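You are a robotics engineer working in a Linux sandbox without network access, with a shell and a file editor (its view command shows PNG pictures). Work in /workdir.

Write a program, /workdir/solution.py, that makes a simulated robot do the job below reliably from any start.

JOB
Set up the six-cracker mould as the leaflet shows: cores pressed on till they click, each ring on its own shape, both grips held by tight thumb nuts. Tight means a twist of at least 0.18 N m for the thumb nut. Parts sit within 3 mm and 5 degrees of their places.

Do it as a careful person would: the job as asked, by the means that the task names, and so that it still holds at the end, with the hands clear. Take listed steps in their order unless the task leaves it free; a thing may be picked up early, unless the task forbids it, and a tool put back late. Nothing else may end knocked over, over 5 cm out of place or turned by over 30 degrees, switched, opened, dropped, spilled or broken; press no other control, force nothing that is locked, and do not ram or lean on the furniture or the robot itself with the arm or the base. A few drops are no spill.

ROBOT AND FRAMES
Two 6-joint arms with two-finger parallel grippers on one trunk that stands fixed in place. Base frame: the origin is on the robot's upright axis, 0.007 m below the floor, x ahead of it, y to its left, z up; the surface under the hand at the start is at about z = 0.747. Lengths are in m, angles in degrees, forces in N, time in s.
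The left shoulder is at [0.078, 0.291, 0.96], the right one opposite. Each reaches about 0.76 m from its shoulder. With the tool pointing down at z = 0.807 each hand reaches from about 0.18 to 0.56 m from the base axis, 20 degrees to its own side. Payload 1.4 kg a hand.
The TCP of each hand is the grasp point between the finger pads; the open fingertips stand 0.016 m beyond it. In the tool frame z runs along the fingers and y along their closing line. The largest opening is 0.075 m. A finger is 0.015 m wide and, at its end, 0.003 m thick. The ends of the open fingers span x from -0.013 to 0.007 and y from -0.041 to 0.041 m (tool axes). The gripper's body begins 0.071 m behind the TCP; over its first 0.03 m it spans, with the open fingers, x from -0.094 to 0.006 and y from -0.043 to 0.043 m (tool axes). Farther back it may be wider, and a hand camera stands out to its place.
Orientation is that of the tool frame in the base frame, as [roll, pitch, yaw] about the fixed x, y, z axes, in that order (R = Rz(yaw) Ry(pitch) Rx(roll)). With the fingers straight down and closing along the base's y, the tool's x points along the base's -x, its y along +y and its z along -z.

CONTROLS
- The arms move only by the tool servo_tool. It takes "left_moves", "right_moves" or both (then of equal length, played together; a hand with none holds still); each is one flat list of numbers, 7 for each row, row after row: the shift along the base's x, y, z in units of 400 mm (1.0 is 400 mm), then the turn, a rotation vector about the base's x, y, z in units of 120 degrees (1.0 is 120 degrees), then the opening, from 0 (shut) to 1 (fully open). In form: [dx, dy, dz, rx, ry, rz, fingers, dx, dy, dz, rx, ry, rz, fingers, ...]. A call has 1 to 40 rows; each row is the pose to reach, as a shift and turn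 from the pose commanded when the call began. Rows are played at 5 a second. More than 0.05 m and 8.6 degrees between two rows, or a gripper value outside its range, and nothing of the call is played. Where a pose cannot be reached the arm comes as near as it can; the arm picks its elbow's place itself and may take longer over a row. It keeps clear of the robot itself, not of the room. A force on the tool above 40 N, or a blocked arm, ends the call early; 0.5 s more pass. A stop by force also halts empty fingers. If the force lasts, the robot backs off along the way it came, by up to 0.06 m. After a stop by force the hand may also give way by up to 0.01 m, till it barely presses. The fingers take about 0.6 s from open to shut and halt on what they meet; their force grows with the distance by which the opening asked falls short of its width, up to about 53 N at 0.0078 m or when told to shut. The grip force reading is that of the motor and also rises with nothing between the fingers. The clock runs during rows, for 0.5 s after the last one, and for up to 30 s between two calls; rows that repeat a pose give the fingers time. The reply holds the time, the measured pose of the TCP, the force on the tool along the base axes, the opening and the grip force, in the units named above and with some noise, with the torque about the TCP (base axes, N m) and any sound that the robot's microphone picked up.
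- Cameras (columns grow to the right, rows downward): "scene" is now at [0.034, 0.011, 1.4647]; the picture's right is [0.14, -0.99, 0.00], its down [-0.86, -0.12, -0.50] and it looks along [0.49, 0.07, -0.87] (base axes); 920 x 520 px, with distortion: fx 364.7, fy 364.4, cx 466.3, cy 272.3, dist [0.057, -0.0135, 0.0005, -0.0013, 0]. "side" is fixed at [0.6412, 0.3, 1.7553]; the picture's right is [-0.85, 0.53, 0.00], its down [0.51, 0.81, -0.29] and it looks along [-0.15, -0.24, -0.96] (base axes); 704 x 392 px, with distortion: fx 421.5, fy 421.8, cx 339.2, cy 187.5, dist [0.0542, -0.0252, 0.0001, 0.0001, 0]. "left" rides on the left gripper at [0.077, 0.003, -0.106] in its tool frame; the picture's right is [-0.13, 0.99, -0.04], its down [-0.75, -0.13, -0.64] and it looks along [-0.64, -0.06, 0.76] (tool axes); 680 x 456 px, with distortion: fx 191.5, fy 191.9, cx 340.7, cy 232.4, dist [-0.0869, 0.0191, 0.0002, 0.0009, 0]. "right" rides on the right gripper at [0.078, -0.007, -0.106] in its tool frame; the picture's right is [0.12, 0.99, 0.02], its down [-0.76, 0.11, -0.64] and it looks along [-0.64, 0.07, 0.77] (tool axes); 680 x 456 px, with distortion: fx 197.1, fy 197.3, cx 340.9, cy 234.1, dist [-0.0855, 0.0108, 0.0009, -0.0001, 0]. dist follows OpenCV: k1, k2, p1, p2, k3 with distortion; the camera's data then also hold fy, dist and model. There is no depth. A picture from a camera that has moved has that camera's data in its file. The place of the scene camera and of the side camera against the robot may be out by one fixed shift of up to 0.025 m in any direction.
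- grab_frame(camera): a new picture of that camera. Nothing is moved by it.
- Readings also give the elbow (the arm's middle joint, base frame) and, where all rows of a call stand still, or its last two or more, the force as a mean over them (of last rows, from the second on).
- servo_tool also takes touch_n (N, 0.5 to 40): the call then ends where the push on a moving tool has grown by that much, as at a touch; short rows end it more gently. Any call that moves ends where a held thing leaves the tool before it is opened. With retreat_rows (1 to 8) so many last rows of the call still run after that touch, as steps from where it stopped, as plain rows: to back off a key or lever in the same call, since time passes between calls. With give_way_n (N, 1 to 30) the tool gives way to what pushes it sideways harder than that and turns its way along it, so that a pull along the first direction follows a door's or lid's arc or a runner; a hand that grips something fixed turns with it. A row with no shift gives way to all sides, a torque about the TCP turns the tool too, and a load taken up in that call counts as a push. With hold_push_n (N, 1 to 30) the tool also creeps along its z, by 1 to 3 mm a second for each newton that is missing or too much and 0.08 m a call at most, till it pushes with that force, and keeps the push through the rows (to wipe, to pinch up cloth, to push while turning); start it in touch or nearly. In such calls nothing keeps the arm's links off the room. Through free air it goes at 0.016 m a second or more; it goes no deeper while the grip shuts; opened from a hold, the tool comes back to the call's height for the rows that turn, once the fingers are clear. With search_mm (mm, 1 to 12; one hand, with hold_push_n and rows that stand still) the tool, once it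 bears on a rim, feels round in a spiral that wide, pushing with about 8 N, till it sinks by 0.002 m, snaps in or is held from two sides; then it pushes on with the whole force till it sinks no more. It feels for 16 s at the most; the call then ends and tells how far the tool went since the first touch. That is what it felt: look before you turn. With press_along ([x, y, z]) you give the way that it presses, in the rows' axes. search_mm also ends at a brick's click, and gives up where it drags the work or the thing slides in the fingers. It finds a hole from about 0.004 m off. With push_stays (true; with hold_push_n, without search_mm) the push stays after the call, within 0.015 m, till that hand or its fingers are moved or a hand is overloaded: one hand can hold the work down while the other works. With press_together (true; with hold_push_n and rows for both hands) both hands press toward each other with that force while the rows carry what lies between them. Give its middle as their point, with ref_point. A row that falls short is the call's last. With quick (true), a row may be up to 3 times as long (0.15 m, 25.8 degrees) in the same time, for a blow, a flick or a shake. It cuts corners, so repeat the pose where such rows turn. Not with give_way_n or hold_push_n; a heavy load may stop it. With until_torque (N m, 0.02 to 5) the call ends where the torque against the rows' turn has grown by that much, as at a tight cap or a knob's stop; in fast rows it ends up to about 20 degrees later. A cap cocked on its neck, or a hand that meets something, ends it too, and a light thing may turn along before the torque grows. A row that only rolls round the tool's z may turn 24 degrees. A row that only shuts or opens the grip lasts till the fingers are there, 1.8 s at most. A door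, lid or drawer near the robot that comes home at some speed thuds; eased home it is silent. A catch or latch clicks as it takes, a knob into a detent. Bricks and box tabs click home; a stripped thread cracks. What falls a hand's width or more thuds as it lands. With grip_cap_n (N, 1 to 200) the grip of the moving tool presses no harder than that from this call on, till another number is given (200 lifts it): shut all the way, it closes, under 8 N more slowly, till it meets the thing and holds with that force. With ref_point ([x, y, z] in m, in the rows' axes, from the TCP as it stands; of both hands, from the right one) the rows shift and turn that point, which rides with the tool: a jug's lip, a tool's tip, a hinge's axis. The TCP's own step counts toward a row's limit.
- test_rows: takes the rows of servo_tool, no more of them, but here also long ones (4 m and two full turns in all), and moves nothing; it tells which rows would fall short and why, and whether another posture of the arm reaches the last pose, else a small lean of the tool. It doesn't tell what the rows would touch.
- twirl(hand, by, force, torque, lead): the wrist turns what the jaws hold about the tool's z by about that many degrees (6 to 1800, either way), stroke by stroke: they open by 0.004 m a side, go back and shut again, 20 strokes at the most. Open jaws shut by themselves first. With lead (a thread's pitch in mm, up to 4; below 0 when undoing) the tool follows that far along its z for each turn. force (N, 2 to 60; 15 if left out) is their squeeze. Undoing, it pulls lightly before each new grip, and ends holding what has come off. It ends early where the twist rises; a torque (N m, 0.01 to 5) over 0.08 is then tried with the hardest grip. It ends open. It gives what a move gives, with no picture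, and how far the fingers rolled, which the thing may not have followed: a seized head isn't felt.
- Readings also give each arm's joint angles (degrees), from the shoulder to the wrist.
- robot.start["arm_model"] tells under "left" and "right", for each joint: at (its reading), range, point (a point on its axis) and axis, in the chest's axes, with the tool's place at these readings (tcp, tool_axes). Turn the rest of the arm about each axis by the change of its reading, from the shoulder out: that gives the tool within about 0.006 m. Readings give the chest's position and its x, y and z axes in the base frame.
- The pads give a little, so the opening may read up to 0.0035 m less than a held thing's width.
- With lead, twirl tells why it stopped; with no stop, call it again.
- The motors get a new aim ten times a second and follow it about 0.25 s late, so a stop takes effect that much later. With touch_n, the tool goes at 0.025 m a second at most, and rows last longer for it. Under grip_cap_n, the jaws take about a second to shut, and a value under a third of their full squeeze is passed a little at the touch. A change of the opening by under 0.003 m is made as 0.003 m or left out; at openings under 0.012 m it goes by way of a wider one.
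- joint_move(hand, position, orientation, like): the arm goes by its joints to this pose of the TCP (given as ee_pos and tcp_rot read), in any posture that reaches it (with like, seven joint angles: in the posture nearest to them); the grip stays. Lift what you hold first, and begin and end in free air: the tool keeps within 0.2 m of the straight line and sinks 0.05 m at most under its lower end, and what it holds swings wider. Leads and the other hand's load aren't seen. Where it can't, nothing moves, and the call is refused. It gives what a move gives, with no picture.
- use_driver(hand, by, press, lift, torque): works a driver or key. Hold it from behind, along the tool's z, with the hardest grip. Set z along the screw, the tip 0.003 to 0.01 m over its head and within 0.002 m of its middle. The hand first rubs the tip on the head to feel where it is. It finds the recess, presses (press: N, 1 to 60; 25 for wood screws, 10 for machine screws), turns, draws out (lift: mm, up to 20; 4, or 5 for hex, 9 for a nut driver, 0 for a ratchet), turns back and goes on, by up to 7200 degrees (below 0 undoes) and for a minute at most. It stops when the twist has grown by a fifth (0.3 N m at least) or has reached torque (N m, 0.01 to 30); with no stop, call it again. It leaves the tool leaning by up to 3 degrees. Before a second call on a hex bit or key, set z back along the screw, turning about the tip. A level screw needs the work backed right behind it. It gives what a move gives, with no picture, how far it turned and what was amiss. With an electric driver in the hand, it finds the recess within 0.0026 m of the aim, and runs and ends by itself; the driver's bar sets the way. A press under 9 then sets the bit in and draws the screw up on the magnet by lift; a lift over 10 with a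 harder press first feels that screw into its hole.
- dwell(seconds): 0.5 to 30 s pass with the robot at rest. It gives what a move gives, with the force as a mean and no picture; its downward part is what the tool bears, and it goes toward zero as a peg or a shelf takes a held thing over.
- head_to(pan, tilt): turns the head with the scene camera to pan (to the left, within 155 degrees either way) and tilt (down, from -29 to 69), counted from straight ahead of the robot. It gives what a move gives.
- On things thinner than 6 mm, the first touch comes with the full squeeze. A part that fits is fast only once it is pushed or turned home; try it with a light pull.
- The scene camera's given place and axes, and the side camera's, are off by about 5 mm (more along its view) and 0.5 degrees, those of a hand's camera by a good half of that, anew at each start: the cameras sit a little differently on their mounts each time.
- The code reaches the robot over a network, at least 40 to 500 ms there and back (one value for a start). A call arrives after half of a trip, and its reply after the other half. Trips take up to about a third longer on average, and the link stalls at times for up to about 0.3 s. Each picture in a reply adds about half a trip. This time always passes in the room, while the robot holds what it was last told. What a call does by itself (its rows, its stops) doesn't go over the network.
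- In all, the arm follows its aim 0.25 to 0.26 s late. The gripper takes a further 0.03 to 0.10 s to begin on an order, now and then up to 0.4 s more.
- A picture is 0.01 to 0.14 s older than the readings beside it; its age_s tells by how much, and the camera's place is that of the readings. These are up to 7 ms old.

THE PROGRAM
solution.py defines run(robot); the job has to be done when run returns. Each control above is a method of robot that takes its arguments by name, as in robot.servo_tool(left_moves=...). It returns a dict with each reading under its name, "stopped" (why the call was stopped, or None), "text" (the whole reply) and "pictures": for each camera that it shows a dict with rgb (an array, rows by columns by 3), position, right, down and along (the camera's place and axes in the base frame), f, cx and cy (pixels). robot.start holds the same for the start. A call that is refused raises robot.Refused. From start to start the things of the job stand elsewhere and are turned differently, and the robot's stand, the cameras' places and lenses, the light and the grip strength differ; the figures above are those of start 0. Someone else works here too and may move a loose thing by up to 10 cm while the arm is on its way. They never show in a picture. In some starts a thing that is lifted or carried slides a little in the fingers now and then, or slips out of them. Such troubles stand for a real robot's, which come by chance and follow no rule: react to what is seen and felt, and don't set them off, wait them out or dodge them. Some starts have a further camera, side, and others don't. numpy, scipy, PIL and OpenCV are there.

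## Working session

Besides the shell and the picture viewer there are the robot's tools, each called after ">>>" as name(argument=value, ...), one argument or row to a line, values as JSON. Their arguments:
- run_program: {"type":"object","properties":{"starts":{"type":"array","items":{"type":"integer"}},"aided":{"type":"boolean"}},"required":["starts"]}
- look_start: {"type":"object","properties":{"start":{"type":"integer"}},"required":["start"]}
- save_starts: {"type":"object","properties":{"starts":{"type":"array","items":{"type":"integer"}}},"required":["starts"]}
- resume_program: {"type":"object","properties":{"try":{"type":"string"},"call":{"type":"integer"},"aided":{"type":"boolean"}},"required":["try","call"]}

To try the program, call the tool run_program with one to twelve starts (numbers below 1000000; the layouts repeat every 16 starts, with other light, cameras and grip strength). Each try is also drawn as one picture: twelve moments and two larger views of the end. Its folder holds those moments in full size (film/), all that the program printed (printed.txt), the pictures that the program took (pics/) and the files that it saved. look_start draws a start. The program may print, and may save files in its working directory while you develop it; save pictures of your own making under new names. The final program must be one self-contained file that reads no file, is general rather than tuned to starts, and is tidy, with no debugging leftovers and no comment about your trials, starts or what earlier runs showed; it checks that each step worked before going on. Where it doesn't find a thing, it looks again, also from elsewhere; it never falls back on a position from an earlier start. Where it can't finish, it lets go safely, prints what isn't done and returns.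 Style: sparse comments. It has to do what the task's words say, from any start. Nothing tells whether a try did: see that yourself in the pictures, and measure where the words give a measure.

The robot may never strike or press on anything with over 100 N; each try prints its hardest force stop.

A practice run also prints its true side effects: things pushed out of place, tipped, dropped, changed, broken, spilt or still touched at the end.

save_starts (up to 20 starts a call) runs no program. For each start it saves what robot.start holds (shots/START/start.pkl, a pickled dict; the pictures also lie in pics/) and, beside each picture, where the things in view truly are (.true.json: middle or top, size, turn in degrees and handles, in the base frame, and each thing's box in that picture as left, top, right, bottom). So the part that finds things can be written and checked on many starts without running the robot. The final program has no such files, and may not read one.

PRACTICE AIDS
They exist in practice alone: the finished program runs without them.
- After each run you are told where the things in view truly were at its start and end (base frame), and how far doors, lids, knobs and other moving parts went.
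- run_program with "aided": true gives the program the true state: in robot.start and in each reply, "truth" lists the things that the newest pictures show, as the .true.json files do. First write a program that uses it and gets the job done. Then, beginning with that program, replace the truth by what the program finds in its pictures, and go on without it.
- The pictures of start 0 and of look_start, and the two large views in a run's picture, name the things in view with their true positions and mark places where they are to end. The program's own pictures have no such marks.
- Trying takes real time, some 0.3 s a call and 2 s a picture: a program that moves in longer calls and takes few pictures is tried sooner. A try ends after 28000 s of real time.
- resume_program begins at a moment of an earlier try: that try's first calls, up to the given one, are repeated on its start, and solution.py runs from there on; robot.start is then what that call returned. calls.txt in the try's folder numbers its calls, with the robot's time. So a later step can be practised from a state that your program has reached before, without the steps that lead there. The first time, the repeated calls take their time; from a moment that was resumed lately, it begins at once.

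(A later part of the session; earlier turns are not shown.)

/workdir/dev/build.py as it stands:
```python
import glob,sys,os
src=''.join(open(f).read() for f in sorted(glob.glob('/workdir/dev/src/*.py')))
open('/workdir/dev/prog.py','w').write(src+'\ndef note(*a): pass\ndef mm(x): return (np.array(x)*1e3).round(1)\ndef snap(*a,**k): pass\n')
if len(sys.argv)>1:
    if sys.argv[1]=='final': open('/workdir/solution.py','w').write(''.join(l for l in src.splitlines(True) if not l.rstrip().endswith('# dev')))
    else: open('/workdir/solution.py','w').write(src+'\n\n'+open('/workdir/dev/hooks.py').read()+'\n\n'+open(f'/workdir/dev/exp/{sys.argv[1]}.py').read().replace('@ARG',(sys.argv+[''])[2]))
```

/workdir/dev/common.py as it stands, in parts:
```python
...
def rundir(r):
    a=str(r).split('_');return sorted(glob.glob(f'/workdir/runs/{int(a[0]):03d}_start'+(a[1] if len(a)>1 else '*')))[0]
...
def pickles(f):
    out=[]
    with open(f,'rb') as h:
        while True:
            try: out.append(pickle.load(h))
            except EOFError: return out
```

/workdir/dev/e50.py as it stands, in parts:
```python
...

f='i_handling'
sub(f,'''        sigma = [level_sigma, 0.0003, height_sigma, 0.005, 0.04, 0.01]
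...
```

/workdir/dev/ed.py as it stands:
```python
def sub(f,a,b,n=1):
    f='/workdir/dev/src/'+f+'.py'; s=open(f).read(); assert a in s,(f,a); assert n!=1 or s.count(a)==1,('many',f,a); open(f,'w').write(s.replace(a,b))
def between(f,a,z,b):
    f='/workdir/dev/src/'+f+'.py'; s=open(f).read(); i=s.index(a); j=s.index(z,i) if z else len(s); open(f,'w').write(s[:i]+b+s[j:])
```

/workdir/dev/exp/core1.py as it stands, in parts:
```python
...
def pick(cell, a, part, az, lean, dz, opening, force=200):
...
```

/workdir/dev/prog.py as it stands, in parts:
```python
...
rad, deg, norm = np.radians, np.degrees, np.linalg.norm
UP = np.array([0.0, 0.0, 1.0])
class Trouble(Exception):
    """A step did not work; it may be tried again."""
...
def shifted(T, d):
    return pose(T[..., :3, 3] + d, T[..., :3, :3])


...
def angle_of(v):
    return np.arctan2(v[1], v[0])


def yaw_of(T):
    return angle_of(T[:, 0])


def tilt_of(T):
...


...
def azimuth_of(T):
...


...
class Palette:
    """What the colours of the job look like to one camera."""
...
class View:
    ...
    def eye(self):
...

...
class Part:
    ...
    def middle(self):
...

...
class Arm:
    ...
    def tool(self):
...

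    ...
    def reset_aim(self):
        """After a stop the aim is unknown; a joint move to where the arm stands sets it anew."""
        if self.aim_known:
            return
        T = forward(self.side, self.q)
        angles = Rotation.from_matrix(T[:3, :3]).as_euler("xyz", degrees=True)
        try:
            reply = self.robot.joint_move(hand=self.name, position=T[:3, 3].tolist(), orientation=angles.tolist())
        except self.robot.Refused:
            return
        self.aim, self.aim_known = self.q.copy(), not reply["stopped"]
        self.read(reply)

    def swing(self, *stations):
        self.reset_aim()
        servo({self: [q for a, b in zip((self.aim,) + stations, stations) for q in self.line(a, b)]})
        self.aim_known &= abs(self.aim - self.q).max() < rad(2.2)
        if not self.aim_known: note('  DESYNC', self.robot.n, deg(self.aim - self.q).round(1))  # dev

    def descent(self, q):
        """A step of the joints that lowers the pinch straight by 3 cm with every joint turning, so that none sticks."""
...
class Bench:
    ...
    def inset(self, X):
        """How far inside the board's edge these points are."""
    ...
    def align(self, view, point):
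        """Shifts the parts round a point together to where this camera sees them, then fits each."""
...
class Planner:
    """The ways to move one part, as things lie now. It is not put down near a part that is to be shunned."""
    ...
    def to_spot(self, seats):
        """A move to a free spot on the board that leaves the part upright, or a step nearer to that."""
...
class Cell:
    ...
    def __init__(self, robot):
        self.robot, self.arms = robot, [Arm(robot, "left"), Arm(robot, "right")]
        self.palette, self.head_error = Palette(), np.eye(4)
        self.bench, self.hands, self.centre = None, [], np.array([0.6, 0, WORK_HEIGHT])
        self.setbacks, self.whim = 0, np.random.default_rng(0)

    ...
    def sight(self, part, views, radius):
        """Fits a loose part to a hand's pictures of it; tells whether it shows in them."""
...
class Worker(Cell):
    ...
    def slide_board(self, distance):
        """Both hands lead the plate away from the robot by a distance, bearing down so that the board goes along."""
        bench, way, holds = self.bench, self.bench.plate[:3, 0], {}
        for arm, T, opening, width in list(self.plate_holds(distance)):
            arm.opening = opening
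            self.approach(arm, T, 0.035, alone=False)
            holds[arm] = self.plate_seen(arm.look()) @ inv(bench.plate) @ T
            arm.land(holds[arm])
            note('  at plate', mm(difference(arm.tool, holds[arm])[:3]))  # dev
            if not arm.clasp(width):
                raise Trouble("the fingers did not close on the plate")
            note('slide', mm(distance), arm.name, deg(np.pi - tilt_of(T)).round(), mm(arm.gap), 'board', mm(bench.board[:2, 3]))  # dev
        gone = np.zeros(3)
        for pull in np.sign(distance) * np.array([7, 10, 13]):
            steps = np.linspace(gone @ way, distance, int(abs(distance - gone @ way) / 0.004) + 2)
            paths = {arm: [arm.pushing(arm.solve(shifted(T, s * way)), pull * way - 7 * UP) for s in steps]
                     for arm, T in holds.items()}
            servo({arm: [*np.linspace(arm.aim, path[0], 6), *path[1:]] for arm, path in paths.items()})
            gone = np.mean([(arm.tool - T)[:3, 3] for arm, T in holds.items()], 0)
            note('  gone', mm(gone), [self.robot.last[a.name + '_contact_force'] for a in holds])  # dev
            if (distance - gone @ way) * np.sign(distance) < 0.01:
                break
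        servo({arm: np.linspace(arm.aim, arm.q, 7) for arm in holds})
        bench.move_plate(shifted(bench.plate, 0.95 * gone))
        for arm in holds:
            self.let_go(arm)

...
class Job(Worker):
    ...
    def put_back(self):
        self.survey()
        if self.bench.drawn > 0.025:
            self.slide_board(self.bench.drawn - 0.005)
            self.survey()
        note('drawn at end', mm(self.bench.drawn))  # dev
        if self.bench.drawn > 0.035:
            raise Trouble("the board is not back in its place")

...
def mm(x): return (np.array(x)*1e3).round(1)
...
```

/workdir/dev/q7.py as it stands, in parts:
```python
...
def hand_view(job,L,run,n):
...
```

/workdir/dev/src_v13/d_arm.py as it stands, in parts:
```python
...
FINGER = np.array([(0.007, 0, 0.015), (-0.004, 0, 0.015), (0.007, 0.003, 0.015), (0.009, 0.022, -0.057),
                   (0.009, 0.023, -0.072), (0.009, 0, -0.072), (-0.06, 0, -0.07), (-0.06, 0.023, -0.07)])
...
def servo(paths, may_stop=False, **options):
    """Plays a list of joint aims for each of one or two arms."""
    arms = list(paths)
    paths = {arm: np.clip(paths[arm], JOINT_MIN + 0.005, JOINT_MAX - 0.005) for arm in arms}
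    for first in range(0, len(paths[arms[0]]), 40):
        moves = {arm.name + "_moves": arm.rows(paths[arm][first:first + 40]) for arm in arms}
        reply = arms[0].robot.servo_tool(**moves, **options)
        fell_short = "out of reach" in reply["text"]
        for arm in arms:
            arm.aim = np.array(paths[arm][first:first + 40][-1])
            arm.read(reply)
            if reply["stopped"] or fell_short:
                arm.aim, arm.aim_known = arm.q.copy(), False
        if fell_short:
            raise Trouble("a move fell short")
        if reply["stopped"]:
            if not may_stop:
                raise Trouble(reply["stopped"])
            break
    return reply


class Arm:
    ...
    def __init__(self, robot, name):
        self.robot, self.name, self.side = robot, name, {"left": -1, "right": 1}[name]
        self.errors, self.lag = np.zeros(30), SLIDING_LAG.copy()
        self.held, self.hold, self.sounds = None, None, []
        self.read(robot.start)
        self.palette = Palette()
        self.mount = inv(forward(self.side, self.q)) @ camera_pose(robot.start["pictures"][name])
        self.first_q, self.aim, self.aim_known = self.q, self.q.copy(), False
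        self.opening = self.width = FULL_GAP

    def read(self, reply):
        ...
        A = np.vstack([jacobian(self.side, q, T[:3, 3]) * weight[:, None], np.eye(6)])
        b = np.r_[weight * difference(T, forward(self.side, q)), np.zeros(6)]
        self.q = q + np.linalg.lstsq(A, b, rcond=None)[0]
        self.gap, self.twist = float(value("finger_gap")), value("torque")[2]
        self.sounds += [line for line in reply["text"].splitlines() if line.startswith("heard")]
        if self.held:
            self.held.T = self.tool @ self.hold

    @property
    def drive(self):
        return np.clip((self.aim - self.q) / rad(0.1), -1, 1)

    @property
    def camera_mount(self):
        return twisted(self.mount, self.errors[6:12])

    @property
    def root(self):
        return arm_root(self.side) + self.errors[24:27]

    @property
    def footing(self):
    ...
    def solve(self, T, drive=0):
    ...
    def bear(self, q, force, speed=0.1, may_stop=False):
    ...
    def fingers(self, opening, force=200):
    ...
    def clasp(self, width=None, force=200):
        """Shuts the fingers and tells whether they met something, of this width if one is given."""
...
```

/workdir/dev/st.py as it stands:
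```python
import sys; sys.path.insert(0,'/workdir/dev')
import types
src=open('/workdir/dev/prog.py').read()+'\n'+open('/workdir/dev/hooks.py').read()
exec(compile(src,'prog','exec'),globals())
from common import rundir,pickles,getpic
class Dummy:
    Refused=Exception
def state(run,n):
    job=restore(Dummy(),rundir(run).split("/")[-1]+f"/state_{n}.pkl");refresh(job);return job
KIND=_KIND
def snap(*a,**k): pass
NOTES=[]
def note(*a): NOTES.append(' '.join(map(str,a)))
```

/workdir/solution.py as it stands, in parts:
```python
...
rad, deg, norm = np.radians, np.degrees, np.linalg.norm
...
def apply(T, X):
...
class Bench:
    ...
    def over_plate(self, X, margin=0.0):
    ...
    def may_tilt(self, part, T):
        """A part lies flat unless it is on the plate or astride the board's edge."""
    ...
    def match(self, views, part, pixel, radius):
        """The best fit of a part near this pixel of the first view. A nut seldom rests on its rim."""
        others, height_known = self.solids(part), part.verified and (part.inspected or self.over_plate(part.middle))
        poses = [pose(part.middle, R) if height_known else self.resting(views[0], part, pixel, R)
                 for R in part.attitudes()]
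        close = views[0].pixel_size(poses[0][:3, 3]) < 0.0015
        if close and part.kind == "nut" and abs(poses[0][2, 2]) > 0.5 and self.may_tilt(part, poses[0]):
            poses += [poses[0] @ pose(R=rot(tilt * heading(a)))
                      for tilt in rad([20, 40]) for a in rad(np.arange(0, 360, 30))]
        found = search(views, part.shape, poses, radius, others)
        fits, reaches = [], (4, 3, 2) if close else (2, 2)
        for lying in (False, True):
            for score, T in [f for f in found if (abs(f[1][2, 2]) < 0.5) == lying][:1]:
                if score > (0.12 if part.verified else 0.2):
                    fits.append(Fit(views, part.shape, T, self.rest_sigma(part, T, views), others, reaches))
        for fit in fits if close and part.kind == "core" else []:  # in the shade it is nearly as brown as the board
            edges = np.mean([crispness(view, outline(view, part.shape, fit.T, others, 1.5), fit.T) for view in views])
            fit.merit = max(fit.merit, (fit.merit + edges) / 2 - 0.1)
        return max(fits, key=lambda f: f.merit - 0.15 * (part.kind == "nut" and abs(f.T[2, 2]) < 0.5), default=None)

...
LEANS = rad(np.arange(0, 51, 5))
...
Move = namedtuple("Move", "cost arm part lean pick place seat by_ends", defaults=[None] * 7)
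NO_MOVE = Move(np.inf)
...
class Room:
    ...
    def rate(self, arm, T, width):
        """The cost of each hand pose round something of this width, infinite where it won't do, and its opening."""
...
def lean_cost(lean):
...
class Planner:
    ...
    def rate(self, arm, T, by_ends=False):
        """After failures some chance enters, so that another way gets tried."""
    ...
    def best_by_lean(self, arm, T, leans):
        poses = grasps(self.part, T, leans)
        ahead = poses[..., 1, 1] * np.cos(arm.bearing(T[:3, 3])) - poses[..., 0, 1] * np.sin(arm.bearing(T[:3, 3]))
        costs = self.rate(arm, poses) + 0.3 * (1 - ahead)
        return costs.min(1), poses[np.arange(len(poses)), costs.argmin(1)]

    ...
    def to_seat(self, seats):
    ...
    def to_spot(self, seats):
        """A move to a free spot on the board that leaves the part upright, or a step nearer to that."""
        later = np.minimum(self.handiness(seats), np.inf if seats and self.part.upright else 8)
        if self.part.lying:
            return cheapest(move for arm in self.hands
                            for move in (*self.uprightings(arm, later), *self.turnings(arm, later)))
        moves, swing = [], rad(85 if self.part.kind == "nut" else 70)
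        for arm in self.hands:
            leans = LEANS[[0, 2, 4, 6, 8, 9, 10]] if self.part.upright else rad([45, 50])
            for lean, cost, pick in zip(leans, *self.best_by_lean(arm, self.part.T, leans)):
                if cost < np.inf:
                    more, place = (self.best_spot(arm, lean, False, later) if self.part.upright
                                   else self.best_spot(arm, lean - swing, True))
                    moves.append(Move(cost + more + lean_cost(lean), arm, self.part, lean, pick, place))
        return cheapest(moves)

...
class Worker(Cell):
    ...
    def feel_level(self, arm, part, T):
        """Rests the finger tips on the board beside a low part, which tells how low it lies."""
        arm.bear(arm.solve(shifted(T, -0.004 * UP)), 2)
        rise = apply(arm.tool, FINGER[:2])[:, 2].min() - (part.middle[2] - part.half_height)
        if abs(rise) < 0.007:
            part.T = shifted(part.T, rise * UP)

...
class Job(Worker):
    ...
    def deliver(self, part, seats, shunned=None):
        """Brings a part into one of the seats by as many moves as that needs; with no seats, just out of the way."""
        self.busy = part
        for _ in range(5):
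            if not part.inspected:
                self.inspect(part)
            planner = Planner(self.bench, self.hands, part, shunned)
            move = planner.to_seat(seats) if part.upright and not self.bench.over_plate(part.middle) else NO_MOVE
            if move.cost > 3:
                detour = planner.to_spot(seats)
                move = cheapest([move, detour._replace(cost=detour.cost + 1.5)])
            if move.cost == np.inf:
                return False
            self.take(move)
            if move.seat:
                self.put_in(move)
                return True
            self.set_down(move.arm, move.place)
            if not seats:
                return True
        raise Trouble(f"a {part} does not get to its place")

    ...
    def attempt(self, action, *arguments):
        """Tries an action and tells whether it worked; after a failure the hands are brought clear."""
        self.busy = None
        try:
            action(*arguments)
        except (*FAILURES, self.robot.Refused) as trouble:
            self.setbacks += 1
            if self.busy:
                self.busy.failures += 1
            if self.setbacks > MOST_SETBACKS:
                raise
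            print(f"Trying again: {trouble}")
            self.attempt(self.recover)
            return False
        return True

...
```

```bash
cd /workdir; cat > dev/w4.py <<'EOF'
from common import *
import glob,collections
S=collections.defaultdict(list)
for d in sorted(glob.glob('/workdir/runs/03[1-8]_*')+glob.glob('/workdir/runs/04[0-2]_*')):
    try:L=[e for e in pickles(d+'/log.pkl') if 'left_ee_pos' in e[3]]
    except Exception: continue
    mv=lambda k,a:a+'_moves' in k or k.get('hand')==a
    for i,(n,name,k,r) in enumerate(L):
        if i<4 or i+4>len(L): continue
        kind=name+(' stop '+r['stopped'].split(':')[1][:22] if r.get('stopped') and ':' in r['stopped'] else ' stop' if r.get('stopped') else ' short' if 'out of reach' in r['text'] else '')
        if name=='joint_move' and any(e[3].get('stopped') or 'out of reach' in e[3]['text'] for e in L[i-4:i]): continue
        for o in ('left','right'):
            if any(mv(e[2],o) for e in L[i-4:i+4]): continue
            a,b=(np.linalg.norm(np.mean([e[3][o+'_contact_force'] for e in x],0)) for x in (L[i-4:i],L[i:i+(1 if 'short' in kind else 4)]))
            if a>1.8: S[kind].append((a,b))
for k,v in S.items(): print(k,len(v),np.mean(v,0).round(1))
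EOF
python3 dev/w4.py; cat dev/u7.py
```

```text
servo_tool 16248 [2.5 2.5]
dwell 704 [2.5 2.5]
servo_tool short 2 [2.9 2.8]
servo_tool stop  the torque grew by th 19 [2.4 0.4]
servo_tool stop  the force on the tool 2 [2.4 0.2]
joint_move 5 [2.4 2.5]
servo_tool stop  the held thing left t 6 [2.9 0.6]
# nuts astride: replay inspections
from q7 import *
import glob,re
import st
for d in sorted(glob.glob('runs/04[01]_*')+glob.glob('runs/038_*')):
    run=d[6:8]+'_'+d.split('start')[1];L={n:(name,k,r) for n,name,k,r in pickles(d+'/log.pkl')}
    F=[int(f.split('_')[-2]) for f in sorted(glob.glob(d+'/snaps/*_nut.jpg'))];S=[int(l.split()[1]) for l in open(d+'/notes.txt') if l.startswith('STATE')]
    for n in sorted(set(F)):
        G=[k for k in L if L[k][0]=='grab_frame' and k<=n]
        if F.count(n)!=2 or n-G[-2]!=2 or not [s for s in S if s<n] or L[n-1][2].get(L[n][1]['camera']+'_finger_gap',0)<.07: continue
        job=state(run,[s for s in S if s<n][-1]);B=job.bench;vs=[hand_view(job,L,run,k)[1] for k in G[-2:]]
        c=[p for p in B.loose if p.kind=='nut']
        if not c: continue
        p=min(c,key=lambda p:norm(p.middle-vs[1].tool[:3,3]));t=min([t for t in L[n][2]['truth'] if 'nut' in t['name']],key=lambda t:norm(p.middle-t['centre']))
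        if B.inset(p.middle)>.02 and not B.over_plate(p.middle): continue
        p.inspected=False;B.align(vs[0],p.middle);ok=job.sight(p,vs,.008);print(run,n,'true',t['tilt'],ok,NOTES[-1][-20:],'inset',mm(B.inset(p.middle)),is_reversed(max(vs,key=lambda v:squareness(v,p)),p),NOTES[-1][-5:])
```

```bash
cd /workdir && ls runs/046_start152 | tr '\n' ' '; find runs -name 'state_*.pkl' | cut -d/ -f2 | uniq -c | tr '\n' ' ' | tr -s ' '; cat dev/q7.py | head -20; cat > dev/e51.py <<'EOF'
from ed import *
f='d_arm'
sub(f,'''        if reply["stopped"]:
            if not may_stop:''','''        if reply["stopped"]:
            for idle in {arm.twin for arm in arms} - set(arms):  # a stop sets its aim, too, to where it stands
                idle.read(reply)
                idle.aim = idle.q.copy()
            if not may_stop:''')
sub(f,'''        self.held, self.hold, self.sounds = None, None, []''','''        self.twin, self.held, self.hold, self.sounds = None, None, None, []''')
sub('h_cell','''        self.palette, self.head_error = Palette(), np.eye(4)''','''        self.arms[1].twin, self.arms[0].twin = self.arms
        self.palette, self.head_error = Palette(), np.eye(4)''')
f='i_handling'
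sub(f,'''            if not arm.clasp(width):
                raise Trouble("the fingers did not close on the plate")''','''            if not arm.clasp(width):
                arm.fingers(opening)
                arm.bear(arm.solve(shifted(holds[arm], -0.003 * (UP + way))), 2)
                if not arm.clasp(width):
                    raise Trouble("the fingers did not close on the plate")''')
sub('j_job','''self.slide_board(self.bench.drawn - 0.005)''','''self.slide_board(self.bench.drawn + 0.005)''')
EOF
python3 dev/e51.py; sed -n 22,50p dev/src/d_arm.py
```

```text
calls.txt film film.png kept log.pkl notes.txt pics printed.txt snaps solution.py state_108.pkl state_122.pkl state_146.pkl state_171.pkl state_178.pkl state_197.pkl state_217.pkl state_240.pkl state_260.pkl state_280.pkl state_300.pkl state_320.pkl state_340.pkl state_360.pkl state_380.pkl state_61.pkl state_86.pkl  3 034_start79 3 033_start33 5 038_start89 6 033_start46 1 015_start0 1 021_start21 2 036_start78 13 027_start0 1 040_start110 2 037_start95 1 026_start0 1 040_start98 19 037_start82 1 041_start114 1 017_start0 20 033_start34 64 031_start12 2 037_start92 3 029_start16 20 031_start5 1 034_start72 6 033_start40 11 037_start93 77 031_start6 4 033_start37 69 031_start11 2 034_start78 1 023_start21 1 019_start0 4 034_start65 4 037_start87 5 033_start35 18 031_start1 1 029_start0 2 034_start64 4 037_start89 2 037_start88 1 018_start0 2 034_start68 11 033_start43 2 029_start19 15 037_start80 3 037_start81 4 037_start86 19 034_start66 4 034_start77 2 012_start0 2 034_start74 1 016_start0 4 041_start116 12 046_start168 4 037_start85 2 038_start85 12 029_start29 14 029_start18 29 031_start4 15 041_start112 11 046_start184 1 038_start80 17 029_start13 2 029_start20 6 034_start73 14 031_start2 6 034_start71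 17 046_start152 4 034_start67 23 031_start8 1 041_start120 4 037_start91 5 033_start47 2 029_start21 # tighten: plate-based point vs direct nut fit
from st import *
import st,glob,re
def hand_view(job,L,run,n):
    p=getpic(run,n);a=job.arms[p['cam']=='right'];m=max(k for k in L if k<n and a.name+'_ee_pos' in L[k][2]);a.held=None;a.read(L[m][2])
    return a,a.view(p,a.q,0,a.gap)
if __name__=='__main__':
  ims=[]
  for d in sorted(glob.glob('runs/040_*')):
    run='40_'+d.split('start')[1];L={n:(name,k,r) for n,name,k,r in pickles(d+'/log.pkl')};o=[]
    for l in open(d+'/notes.txt'):
        if l.startswith('STATE'): s=int(l.split()[1])
        if l.startswith('tighten'):
            job=state(run,s);B=job.bench;seat=[x for x in B.steps[3] if str(x).startswith(l.split()[1])][0]
            n=min(k for k in L if k>s and L[k][0]=='grab_frame');a,v=hand_view(job,L,run,n)
            P=job.plate_seen(v)@seat.place;f=Fit([v],seat.part.shape,P,[.005,.005,.001,1e-3,1e-3,1e-3],(),(12,8,5,3,2));R=rot_z(azimuth_of(v.tool))
            o.append(f"{n} {mm((P-B.plate@seat.place)[:3,3]@R).round()} nut{mm((f.T-P)[:2,3]@R[:2,:2]).round()}")
    print(run,*o[:3],sep=' | ')
def camera_pose(picture):
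    u, _, v = np.linalg.svd(np.array([picture["right"], picture["down"], picture["along"]], float).T)
    return pose(picture["position"], u @ v)


def servo(paths, may_stop=False, **options):
    """Plays a list of joint aims for each of one or two arms."""
    arms = list(paths)
    paths = {arm: np.clip(paths[arm], JOINT_MIN + 0.005, JOINT_MAX - 0.005) for arm in arms}
    for first in range(0, len(paths[arms[0]]), 40):
        moves = {arm.name + "_moves": arm.rows(paths[arm][first:first + 40]) for arm in arms}
        reply = arms[0].robot.servo_tool(**moves, **options)
        fell_short = "out of reach" in reply["text"]
        for arm in arms:
            arm.aim = np.array(paths[arm][first:first + 40][-1])
            arm.read(reply)
            if reply["stopped"] or fell_short:
                arm.aim, arm.aim_known = arm.q.copy(), False
        if fell_short:
            raise Trouble("a move fell short")
        if reply["stopped"]:
            for idle in {arm.twin for arm in arms} - set(arms):  # a stop sets its aim, too, to where it stands
                idle.read(reply)
                idle.aim = idle.q.copy()
            if not may_stop:
                raise Trouble(reply["stopped"])
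            break
    return reply
```

```bash
cd /workdir && cat > dev/e52.py <<'EOF'
from ed import *
f='d_arm'
sub(f,'''            for idle in {arm.twin for arm in arms} - set(arms):  # a stop sets its aim, too, to where it stands
                idle.read(reply)
                idle.aim = idle.q.copy()
''','')
sub(f,'''        fell_short = "out of reach" in reply["text"]
''','''        fell_short = "out of reach" in reply["text"]
        if len(arms) == 1:
            arms[0].twin.stand_by(reply)
''')
sub(f,'''        self.aim, self.aim_known = self.q.copy(), not reply["stopped"]
        self.read(reply)
''','''        self.aim, self.aim_known = self.q.copy(), not reply["stopped"]
        self.read(reply)
        self.twin.stand_by(reply)

    def stand_by(self, reply):
        """A stop of the other arm sets this one's aim, too, to where it stands."""
        if reply["stopped"]:
            self.read(reply)
            self.aim = self.q.copy()
''')
EOF
python3 dev/e52.py; python3 dev/build.py; cat > dev/w5.py <<'EOF'
# leaning nuts: inspection and first single view, against truth
from q7 import *
import glob
cases=[('46_152',108),('46_168',108),('46_184',108),('46_152',217)]
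for run in ('41_120','41_112','37_80','37_88','34_72','33_40'):
    d=rundir(run);S=sorted(int(f.split('_')[-1][:-4]) for f in glob.glob(d+'/state_*.pkl'))
    F=[int(f.split('_')[-2]) for f in sorted(glob.glob(d+'/snaps/*_nut.jpg'))]
    cases+=[(run,s) for s in S if F.count(s+4)==2]
ims=[]
for run,s in cases:
    d=rundir(run);L={n:(name,k,r) for n,name,k,r in pickles(d+'/log.pkl')};G=[k for k in L if L[k][0]=='grab_frame' and k>s][:3]
    job=state(run,s);B=job.bench;vs=[hand_view(job,L,run,k)[1] for k in G]
    p=min([p for p in B.loose if p.kind=='nut'],key=lambda p:norm(p.middle-vs[1].tool[:3,3]));t=min([t for t in L[G[1]][2]['truth'] if 'nut' in t['name']],key=lambda t:norm(p.middle-t['centre']))
    p.inspected=False;B.align(vs[0],p.middle);job.sight(p,vs[:2],.008);a=NOTES[-1][-19:];ax=deg(angle_of(p.T[:,2])-yaw_of(B.board)).round();h=mm(p.middle[2]-B.table);ins=mm(B.inset(p.middle));p.inspected=True
    pl=Planner(B,job.hands,p);m=pl.to_spot([])
    B.align(vs[2],p.middle);job.sight(p,vs[2:],.007)
    print(run,s,'true',t['tilt'],'|',a,'axis',ax,'h',h,'inset',ins,'|',NOTES[-1][13:],'| plan %.1f'%m.cost,m.arm.name,'lean',deg(m.lean).round(),'az',deg(azimuth_of(m.pick)).round(),'true lean',(180-deg(tilt_of(m.pick))).round(),'roll',deg(np.arcsin(m.pick[2,1])).round())
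EOF
python3 dev/w5.py
```

```text
46_152 108 true 42 |  tilt 43 merit 0.79 axis -166.0 h 10.0 inset -13.3 | [ 2.5 -0.1 -0.7] tilt 43 merit 0.52 | plan 0.8 left lean 10.0 az 4.0 true lean 53.0 roll 6.0
46_168 108 true 42 |  tilt 30 merit 0.59 axis -161.0 h 10.1 inset -13.8 | [-1.1 -0.7 -0.2] tilt 18 merit 0.66 | plan 0.7 left lean 20.0 az -5.0 true lean 49.0 roll 11.0
46_184 108 true 42 |  tilt 46 merit 0.81 axis -169.0 h 10.1 inset -13.3 | [ 2.3 -0.5 -0.8] tilt 39 merit 0.60 | plan 0.8 left lean 10.0 az -3.0 true lean 56.0 roll 11.0
46_152 217 true 18 |  tilt 14 merit 0.68 axis 183.0 h 9.4 inset -13.2 | [ 0.7 -0.9 -0.9] tilt 11 merit 0.57 | plan 0.7 left lean 20.0 az -20.0 true lean 33.0 roll 5.0
41_120 133 true 0 | ] tilt 5 merit 0.66 axis -79.0 h 6.6 inset -18.9 | [ 0.2 -0.3 -0.3] tilt 2 merit 0.62 | plan 0.2 left lean 20.0 az -11.0 true lean 19.0 roll 5.0
```

```bash
cd /workdir && md5sum solution.py dev/final_v13.py && grep -c stand_by dev/src/d_arm.py && cat > dev/e53.py <<'EOF'
from ed import *
f='f_bench'
sub(f,'''        if close and part.kind == "nut" and abs(poses[0][2, 2]) > 0.5 and self.may_tilt(part, poses[0]):
''','''        leaning = close and part.kind == "nut" and not part.inspected and self.may_tilt(part, poses[0])
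        if leaning:
''')
sub(f,'''== lying][:1]:''','''== lying][:3 if leaning else 1]:''')
f='g_plan'
sub(f,'''        costs = self.rate(arm, poses) + 0.3 * (1 - ahead)
''','''        askew = np.maximum(abs(poses[..., 2, 1]) - 0.2, 0)
        costs = self.rate(arm, poses) + 0.3 * (1 - ahead) + 10 * askew
''')
sub(f,'''            leans = LEANS[[0, 2, 4, 6, 8, 9, 10]] if self.part.upright else rad([45, 50])
''','''            leans = rad([-30, -20, -10] * self.part.leaning + [0, 10, 20, 30, 40] * bool(self.part.upright) + [45, 50])
''')
sub(f,'''                    moves.append(Move(cost + more + lean_cost(lean), arm, self.part, lean, pick, place))''',
'''                    cost += lean_cost(np.pi - tilt_of(pick)) * (1 + 2 * self.part.leaning)
                    moves.append(Move(cost + more, arm, self.part, lean, pick, place))''')
sub('c_parts','''    @property
    def points(self):''','''    @property
    def leaning(self):
        return self.kind == "nut" and bool(0.5 <= self.T[2, 2] < 0.975)

    @property
    def points(self):''')
sub('i_handling','''        rise = apply(arm.tool, FINGER[:2])[:, 2].min() - (part.middle[2] - part.half_height)
''','''        foot = min(part.middle[2] - part.half_height, apply(part.T, part.body.points)[:, 2].min())
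        rise = apply(arm.tool, FINGER[:2])[:, 2].min() - foot
''')
f='j_job'
sub(f,'''            move = planner.to_seat(seats) if part.upright and not self.bench.over_plate(part.middle) else NO_MOVE
''','''            level = part.upright and not part.leaning and not self.bench.over_plate(part.middle)
            move = planner.to_seat(seats) if level else NO_MOVE
''')
sub(f,'''                self.busy.failures += 1
''','''                self.busy.failures, self.busy.inspected = self.busy.failures + 1, not self.busy.small
''')
EOF
python3 dev/e53.py; python3 dev/build.py; python3 dev/w5.py; cat dev/n2.py | head -70
```

```text
9fc2474612a664a2b7fd97b4af5fabb4  solution.py
9fc2474612a664a2b7fd97b4af5fabb4  dev/final_v13.py
3
46_152 108 true 42 |  tilt 43 merit 0.79 axis -166.0 h 10.0 inset -13.3 | [ 0.1  0.4 -0.5] tilt 42 merit 0.43 | plan 0.8 left lean -20.0 az 15.0 true lean 24.0 roll -5.0
46_168 108 true 42 |  tilt 45 merit 0.75 axis -168.0 h 10.2 inset -13.0 | [-1.5 -0.2 -0.5] tilt 3 merit 0.63 | plan 0.9 left lean -20.0 az 15.0 true lean 26.0 roll -7.0
46_184 108 true 42 |  tilt 46 merit 0.81 axis -169.0 h 10.1 inset -13.3 | [ 0.4 -0.6 -0.9] tilt 50 merit 0.56 | plan 0.9 left lean -20.0 az -3.0 true lean 27.0 roll 11.0
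46_152 217 true 18 |  tilt 15 merit 0.69 axis 175.0 h 9.5 inset -13.1 | [-0.1 -0.7 -0.4] tilt 4 merit 0.57 | plan 0.7 left lean 10.0 az -20.0 true lean 24.0 roll 3.0
41_120 133 true 0 | ] tilt 4 merit 0.66 axis -55.0 h 6.7 inset -19.1 | [ 0.4 -0.2 -0.3] tilt 2 merit 0.61 | plan 0.3 left lean 20.0 az -3.0 true lean 18.0 roll 3.0
# logic simulator: n2.py bench:seed ...  (v = verbose)
from st import *
import st,pickle,time,io
def foot(X): return cv2.convexHull((X[:,:2]*1000).astype(np.float32))[:,0]/1000
def overlap(A,B):
    best=None
    for P in (A,B):
        e=np.roll(P,-1,0)-P;n=np.c_[e[:,1],-e[:,0]];n/=norm(n,axis=1,keepdims=True)+1e-12;n=np.vstack([n,-n])
        d=(A@n.T).max(0)-(B@n.T).min(0);i=d.argmin()
        if d[i]<=0: return None
        if best is None or d[i]<best[0]: best=(d[i],n[i])
    return best
class Sim(Job):
    skip=0
    def __init__(s,n,seed):
        D=pickle.load(open(f'/workdir/dev/ds/bench_{n}.pkl','rb'));s.rng=r=np.random.default_rng(seed*100+n)
        Job.__init__(s,type('R',(),dict(start=dict(D['start'],pictures=dict.fromkeys(('left','right'),dict(position=[0,0,0],right=[1,0,0],down=[0,1,0],along=[0,0,1]))),n=0,Refused=KeyError))());B=s.bench=Bench(D['plate'],D['k'])
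        B.board,B.board_half,B.corner,B.clutter=D['board'],np.minimum(D['half'],[1,.325]),D['corner'],D['clutter'].astype(float).round(4);B.parts=[Part(k,B.k,T) for k,T in D['parts']]
        for p in B.parts:
            if B.inset(p.middle)>.002 and (p.lying or tilt_of(p.T)<.1): p.settle(B.board[2,3])
        X=np.dstack([np.moveaxis(np.indices((MAP_SIZE,MAP_SIZE)),0,-1)*MAP_CELL+B.corner[:2],np.zeros((MAP_SIZE,MAP_SIZE))])
        for p in B.parts: B.clutter[(abs(B.clutter-B.table-.025)<.003)&(apply(inv(B.board),X)[...,0]>B.board_half[0])&(norm((X-p.middle)[...,:2],axis=-1)<p.body.radius+.065)]=B.clutter.min()
        s.hands=[a for a in s.arms if a.distance(B.plate[:3,3])<.8];B.home,B.strip=B.board,.04;s.log=[];s.when=r.integers(0,14) if seed else -1
        for a in s.arms: a.mount=pose([0.077,0,-0.106])
        for a,e in zip(s.arms,D.get('errors',[])): a.errors=e.copy()
        if seed:
            for a in s.arms if 'errors' not in D else []:
                a.errors[3:6]=rad(r.normal(0,2.6,3));a.errors[24:27]=(forward(a.side,a.q)-a.true_pose(a.q))[:3,3]
            for p in B.parts:
                if p.kind=='core':
                    R=rot_z(r.uniform(0,6.3))@rot_y(np.pi/2) if r.random()<.72 else rot_x(np.pi*(r.random()<.1))
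                    s.shift(p,0.008,R)
    def shift(s,p,d,R):
        B,old=s.bench,p.T
        for _ in range(40):
            p.T=pose(old[:3,3]+d*heading(s.rng.uniform(0,6.3)),R);ins=B.inset(p.middle);p.T[2,3]=B.level(p.middle)+(p.half_width if p.lying else p.half_height)
            if ins<-.025 or (ins<0 and B.inset(p.points).max()>0) or ins<.03 and p.kind=='grip': continue
            if not any(overlap(foot(X),foot(p.points)) for X in [o.points for o in B.loose if o is not p]+[apply(B.plate,plate_shape(B.k)[0].points)]): return
        p.T=old
    def survey(s):
        s.robot.n+=1
        if s.robot.n==s.when:
            kind=[t for t in s.bench.seats if not t.part][0].kind;c=[p for p in s.bench.loose if p.kind==kind];p=c[s.rng.integers(len(c))]
            s.shift(p,s.rng.uniform(.03,.07),rot_z(s.rng.normal(0,.5))@p.T[:3,:3]);p.verified=False
    def sweep(s): pass
    def recover(s):
        for a in s.arms: a.held=None
    def look_at(s,*a,**k): return None
    def locate(s,p,*a): p.verified=True
    def inspect(s,p): p.inspected=p.verified=True
    def take(s,m):
        T,o=s.regrasp(m);m.arm.held,m.arm.hold=m.part,inv(T)@m.part.T;m.part.verified=True
        room=Room(s.bench,m.part).clearance(T,hand_points(m.arm,o))
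        s.log.append(f"{m.part.kind[0].upper() if m.seat else m.part.kind[0]}{'r'*(m.part.kind=='grip')}{'e'*bool(m.by_ends)}{m.cost:.0f}"+(f'@{deg(m.lean):.0f}' if m.seat and m.lean>rad(41 if m.part.kind!='nut' else 31) else '')+'!'*bool(room<.0025))
    def set_down(s,arm,place):
        p=arm.held;p.T=shifted(place@arm.hold,s.rng.normal(0,.002,3));p.settle(s.bench.board[2,3]);arm.held=None
    def rake(s,p):
        M=[]
        for g in [q for q in s.bench.loose if q.kind=='grip']: g.overhang=g.body.offsets[0]-.01;M+=list(Planner(s.bench,s.hands,p).rakings(g));g.overhang=0
        m=cheapest(M);s.log.append(f'RAKE{m.cost:.1f}/{sum(x.cost<99 for x in M)}of{len(M)}')
        if m.cost==np.inf: return False
        d=m.arm.distance(p.middle);p.failures+=1;p.T=shifted(p.T,.7*(m.place[-1]-m.place[0])[:3,3]);p.settle(s.bench.level(p.middle));p.verified=False;s.log.append(f'{d:.3f}>{m.arm.distance(p.middle):.3f}@{deg(m.lean):.0f}>{180-deg(tilt_of(m.place[0])):.0f}');return True
    def put_in(s,m):
        m.seat.part,m.part.seat,m.seat.done,m.arm.held=m.part,m.seat,m.seat.kind!='nut',None;m.part.T=s.bench.plate@m.seat.place
    def tighten(s,seat):
        a,l,az=Planner(s.bench,s.hands,seat.part).stroke(apply(s.bench.plate,seat.place[:3,3]+seat.part.pinch-.003*UP));seat.done=True;s.log.append(f't{deg(l):.0f}/{len(az)*7-7}')
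    def slide_board(s,d):
        B=s.bench;s.log.append(f'slide{d*1e3:.0f}')
        for a,T,*_ in s.plate_holds(d): a.solve(shifted(T,d*B.plate[:3,0]))
        s.log+=['BRINK-'+p.kind for p in B.loose if B.on_brink(p.middle,p.lying)]
```

```bash
cd /workdir && md5sum solution.py dev/final_v13.py && wc -l dev/src/*.py && diff -ru dev/src_v13 dev/src
```

```text
9fc2474612a664a2b7fd97b4af5fabb4  solution.py
9fc2474612a664a2b7fd97b4af5fabb4  dev/final_v13.py
   164 dev/src/a_geometry.py
   347 dev/src/b_vision.py
   219 dev/src/c_parts.py
   260 dev/src/d_arm.py
    80 dev/src/e_calib.py
   361 dev/src/f_bench.py
   267 dev/src/g_plan.py
   204 dev/src/h_cell.py
   354 dev/src/i_handling.py
   176 dev/src/j_job.py
  2432 total
diff -ru dev/src_v13/c_parts.py dev/src/c_parts.py
--- dev/src_v13/c_parts.py	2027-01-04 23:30:29.681356678 +0000
+++ dev/src/c_parts.py	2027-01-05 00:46:15.574662482 +0000
@@ -72,6 +72,10 @@
         return self.T[2, 2] >= 0.5
 
     @property
+    def leaning(self):
+        return self.kind == "nut" and bool(0.5 <= self.T[2, 2] < 0.975)
+
+    @property
     def points(self):
         return apply(self.T, self.bulk)
 
diff -ru dev/src_v13/d_arm.py dev/src/d_arm.py
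--- dev/src_v13/d_arm.py	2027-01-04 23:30:29.681389988 +0000
+++ dev/src/d_arm.py	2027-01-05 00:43:03.450771564 +0000
@@ -32,6 +32,8 @@
         moves = {arm.name + "_moves": arm.rows(paths[arm][first:first + 40]) for arm in arms}
         reply = arms[0].robot.servo_tool(**moves, **options)
         fell_short = "out of reach" in reply["text"]
+        if len(arms) == 1:
+            arms[0].twin.stand_by(reply)
         for arm in arms:
             arm.aim = np.array(paths[arm][first:first + 40][-1])
             arm.read(reply)
@@ -52,7 +54,7 @@
     def __init__(self, robot, name):
         self.robot, self.name, self.side = robot, name, {"left": -1, "right": 1}[name]
         self.errors, self.lag = np.zeros(30), SLIDING_LAG.copy()
-        self.held, self.hold, self.sounds = None, None, []
+        self.twin, self.held, self.hold, self.sounds = None, None, None, []
         self.read(robot.start)
         self.palette = Palette()
         self.mount = inv(forward(self.side, self.q)) @ camera_pose(robot.start["pictures"][name])
@@ -151,6 +153,13 @@
             return
         self.aim, self.aim_known = self.q.copy(), not reply["stopped"]
         self.read(reply)
+        self.twin.stand_by(reply)
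+
+    def stand_by(self, reply):
+        """A stop of the other arm sets this one's aim, too, to where it stands."""
+        if reply["stopped"]:
+            self.read(reply)
+            self.aim = self.q.copy()
 
     def swing(self, *stations):
         self.reset_aim()
diff -ru dev/src_v13/f_bench.py dev/src/f_bench.py
--- dev/src_v13/f_bench.py	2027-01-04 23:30:29.681426468 +0000
+++ dev/src/f_bench.py	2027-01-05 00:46:15.573308051 +0000
@@ -208,13 +208,14 @@
         poses = [pose(part.middle, R) if height_known else self.resting(views[0], part, pixel, R)
                  for R in part.attitudes()]
         close = views[0].pixel_size(poses[0][:3, 3]) < 0.0015
-        if close and part.kind == "nut" and abs(poses[0][2, 2]) > 0.5 and self.may_tilt(part, poses[0]):
+        leaning = close and part.kind == "nut" and not part.inspected and self.may_tilt(part, poses[0])
+        if leaning:
             poses += [poses[0] @ pose(R=rot(tilt * heading(a)))
                       for tilt in rad([20, 40]) for a in rad(np.arange(0, 360, 30))]
         found = search(views, part.shape, poses, radius, others)
         fits, reaches = [], (4, 3, 2) if close else (2, 2)
         for lying in (False, True):
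-            for score, T in [f for f in found if (abs(f[1][2, 2]) < 0.5) == lying][:1]:
+            for score, T in [f for f in found if (abs(f[1][2, 2]) < 0.5) == lying][:3 if leaning else 1]:
                 if score > (0.12 if part.verified else 0.2):
                     fits.append(Fit(views, part.shape, T, self.rest_sigma(part, T, views), others, reaches))
         for fit in fits if close and part.kind == "core" else []:  # in the shade it is nearly as brown as the board
diff -ru dev/src_v13/g_plan.py dev/src/g_plan.py
--- dev/src_v13/g_plan.py	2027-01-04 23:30:29.681442528 +0000
+++ dev/src/g_plan.py	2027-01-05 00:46:15.574201062 +0000
@@ -130,7 +130,8 @@
     def best_by_lean(self, arm, T, leans):
         poses = grasps(self.part, T, leans)
         ahead = poses[..., 1, 1] * np.cos(arm.bearing(T[:3, 3])) - poses[..., 0, 1] * np.sin(arm.bearing(T[:3, 3]))
-        costs = self.rate(arm, poses) + 0.3 * (1 - ahead)
+        askew = np.maximum(abs(poses[..., 2, 1]) - 0.2, 0)
+        costs = self.rate(arm, poses) + 0.3 * (1 - ahead) + 10 * askew
         return costs.min(1), poses[np.arange(len(poses)), costs.argmin(1)]
 
     def seatings(self, seats):
@@ -190,12 +191,13 @@
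                             for move in (*self.uprightings(arm, later), *self.turnings(arm, later)))
         moves, swing = [], rad(85 if self.part.kind == "nut" else 70)
         for arm in self.hands:
-            leans = LEANS[[0, 2, 4, 6, 8, 9, 10]] if self.part.upright else rad([45, 50])
+            leans = rad([-30, -20, -10] * self.part.leaning + [0, 10, 20, 30, 40] * bool(self.part.upright) + [45, 50])
             for lean, cost, pick in zip(leans, *self.best_by_lean(arm, self.part.T, leans)):
                 if cost < np.inf:
                     more, place = (self.best_spot(arm, lean, False, later) if self.part.upright
                                    else self.best_spot(arm, lean - swing, True))
-                    moves.append(Move(cost + more + lean_cost(lean), arm, self.part, lean, pick, place))
+                    cost += lean_cost(np.pi - tilt_of(pick)) * (1 + 2 * self.part.leaning)
+                    moves.append(Move(cost + more, arm, self.part, lean, pick, place))
         return cheapest(moves)
 
     def put_aside(self, arm):
diff -ru dev/src_v13/h_cell.py dev/src/h_cell.py
--- dev/src_v13/h_cell.py	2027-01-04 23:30:29.681482258 +0000
+++ dev/src/h_cell.py	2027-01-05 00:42:53.442010136 +0000
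@@ -17,6 +17,7 @@
 
     def __init__(self, robot):
         self.robot, self.arms = robot, [Arm(robot, "left"), Arm(robot, "right")]
+        self.arms[1].twin, self.arms[0].twin = self.arms
         self.palette, self.head_error = Palette(), np.eye(4)
         self.bench, self.hands, self.centre = None, [], np.array([0.6, 0, WORK_HEIGHT])
         self.setbacks, self.whim = 0, np.random.default_rng(0)
diff -ru dev/src_v13/i_handling.py dev/src/i_handling.py
--- dev/src_v13/i_handling.py	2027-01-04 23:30:29.681495258 +0000
+++ dev/src/i_handling.py	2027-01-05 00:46:15.575019952 +0000
@@ -19,7 +19,8 @@
     def feel_level(self, arm, part, T):
         """Rests the finger tips on the board beside a low part, which tells how low it lies."""
         arm.bear(arm.solve(shifted(T, -0.004 * UP)), 2)
-        rise = apply(arm.tool, FINGER[:2])[:, 2].min() - (part.middle[2] - part.half_height)
+        foot = min(part.middle[2] - part.half_height, apply(part.T, part.body.points)[:, 2].min())
+        rise = apply(arm.tool, FINGER[:2])[:, 2].min() - foot
         note('  felt', mm(rise), self.robot.last[arm.name + '_contact_force'])  # dev
         if abs(rise) < 0.007:
             part.T = shifted(part.T, rise * UP)
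@@ -317,7 +318,10 @@
             arm.land(holds[arm])
             note('  at plate', mm(difference(arm.tool, holds[arm])[:3]))  # dev
             if not arm.clasp(width):
-                raise Trouble("the fingers did not close on the plate")
+                arm.fingers(opening)
+                arm.bear(arm.solve(shifted(holds[arm], -0.003 * (UP + way))), 2)
+                if not arm.clasp(width):
+                    raise Trouble("the fingers did not close on the plate")
             note('slide', mm(distance), arm.name, deg(np.pi - tilt_of(T)).round(), mm(arm.gap), 'board', mm(bench.board[:2, 3]))  # dev
         gone = np.zeros(3)
         for pull in np.sign(distance) * np.array([7, 10, 13]):
diff -ru dev/src_v13/j_job.py dev/src/j_job.py
--- dev/src_v13/j_job.py	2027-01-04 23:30:29.681468008 +0000
+++ dev/src/j_job.py	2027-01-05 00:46:15.575446673 +0000
@@ -30,7 +30,8 @@
             if not part.inspected:
                 self.inspect(part)
             planner = Planner(self.bench, self.hands, part, shunned)
-            move = planner.to_seat(seats) if part.upright and not self.bench.over_plate(part.middle) else NO_MOVE
+            level = part.upright and not part.leaning and not self.bench.over_plate(part.middle)
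+            move = planner.to_seat(seats) if level else NO_MOVE
             if move.cost > 3:
                 detour = planner.to_spot(seats)
                 move = cheapest([move, detour._replace(cost=detour.cost + 1.5)])
@@ -109,7 +110,7 @@
             note('TROUBLE', self.robot.n, trouble, [f.name for f in _tb.extract_tb(trouble.__traceback__)][1:])  # dev
             self.setbacks += 1
             if self.busy:
-                self.busy.failures += 1
+                self.busy.failures, self.busy.inspected = self.busy.failures + 1, not self.busy.small
             if self.setbacks > MOST_SETBACKS:
                 raise
             print(f"Trying again: {trouble}")
@@ -136,7 +137,7 @@
     def put_back(self):
         self.survey()
         if self.bench.drawn > 0.025:
-            self.slide_board(self.bench.drawn - 0.005)
+            self.slide_board(self.bench.drawn + 0.005)
             self.survey()
         note('drawn at end', mm(self.bench.drawn))  # dev
         if self.bench.drawn > 0.035:
```

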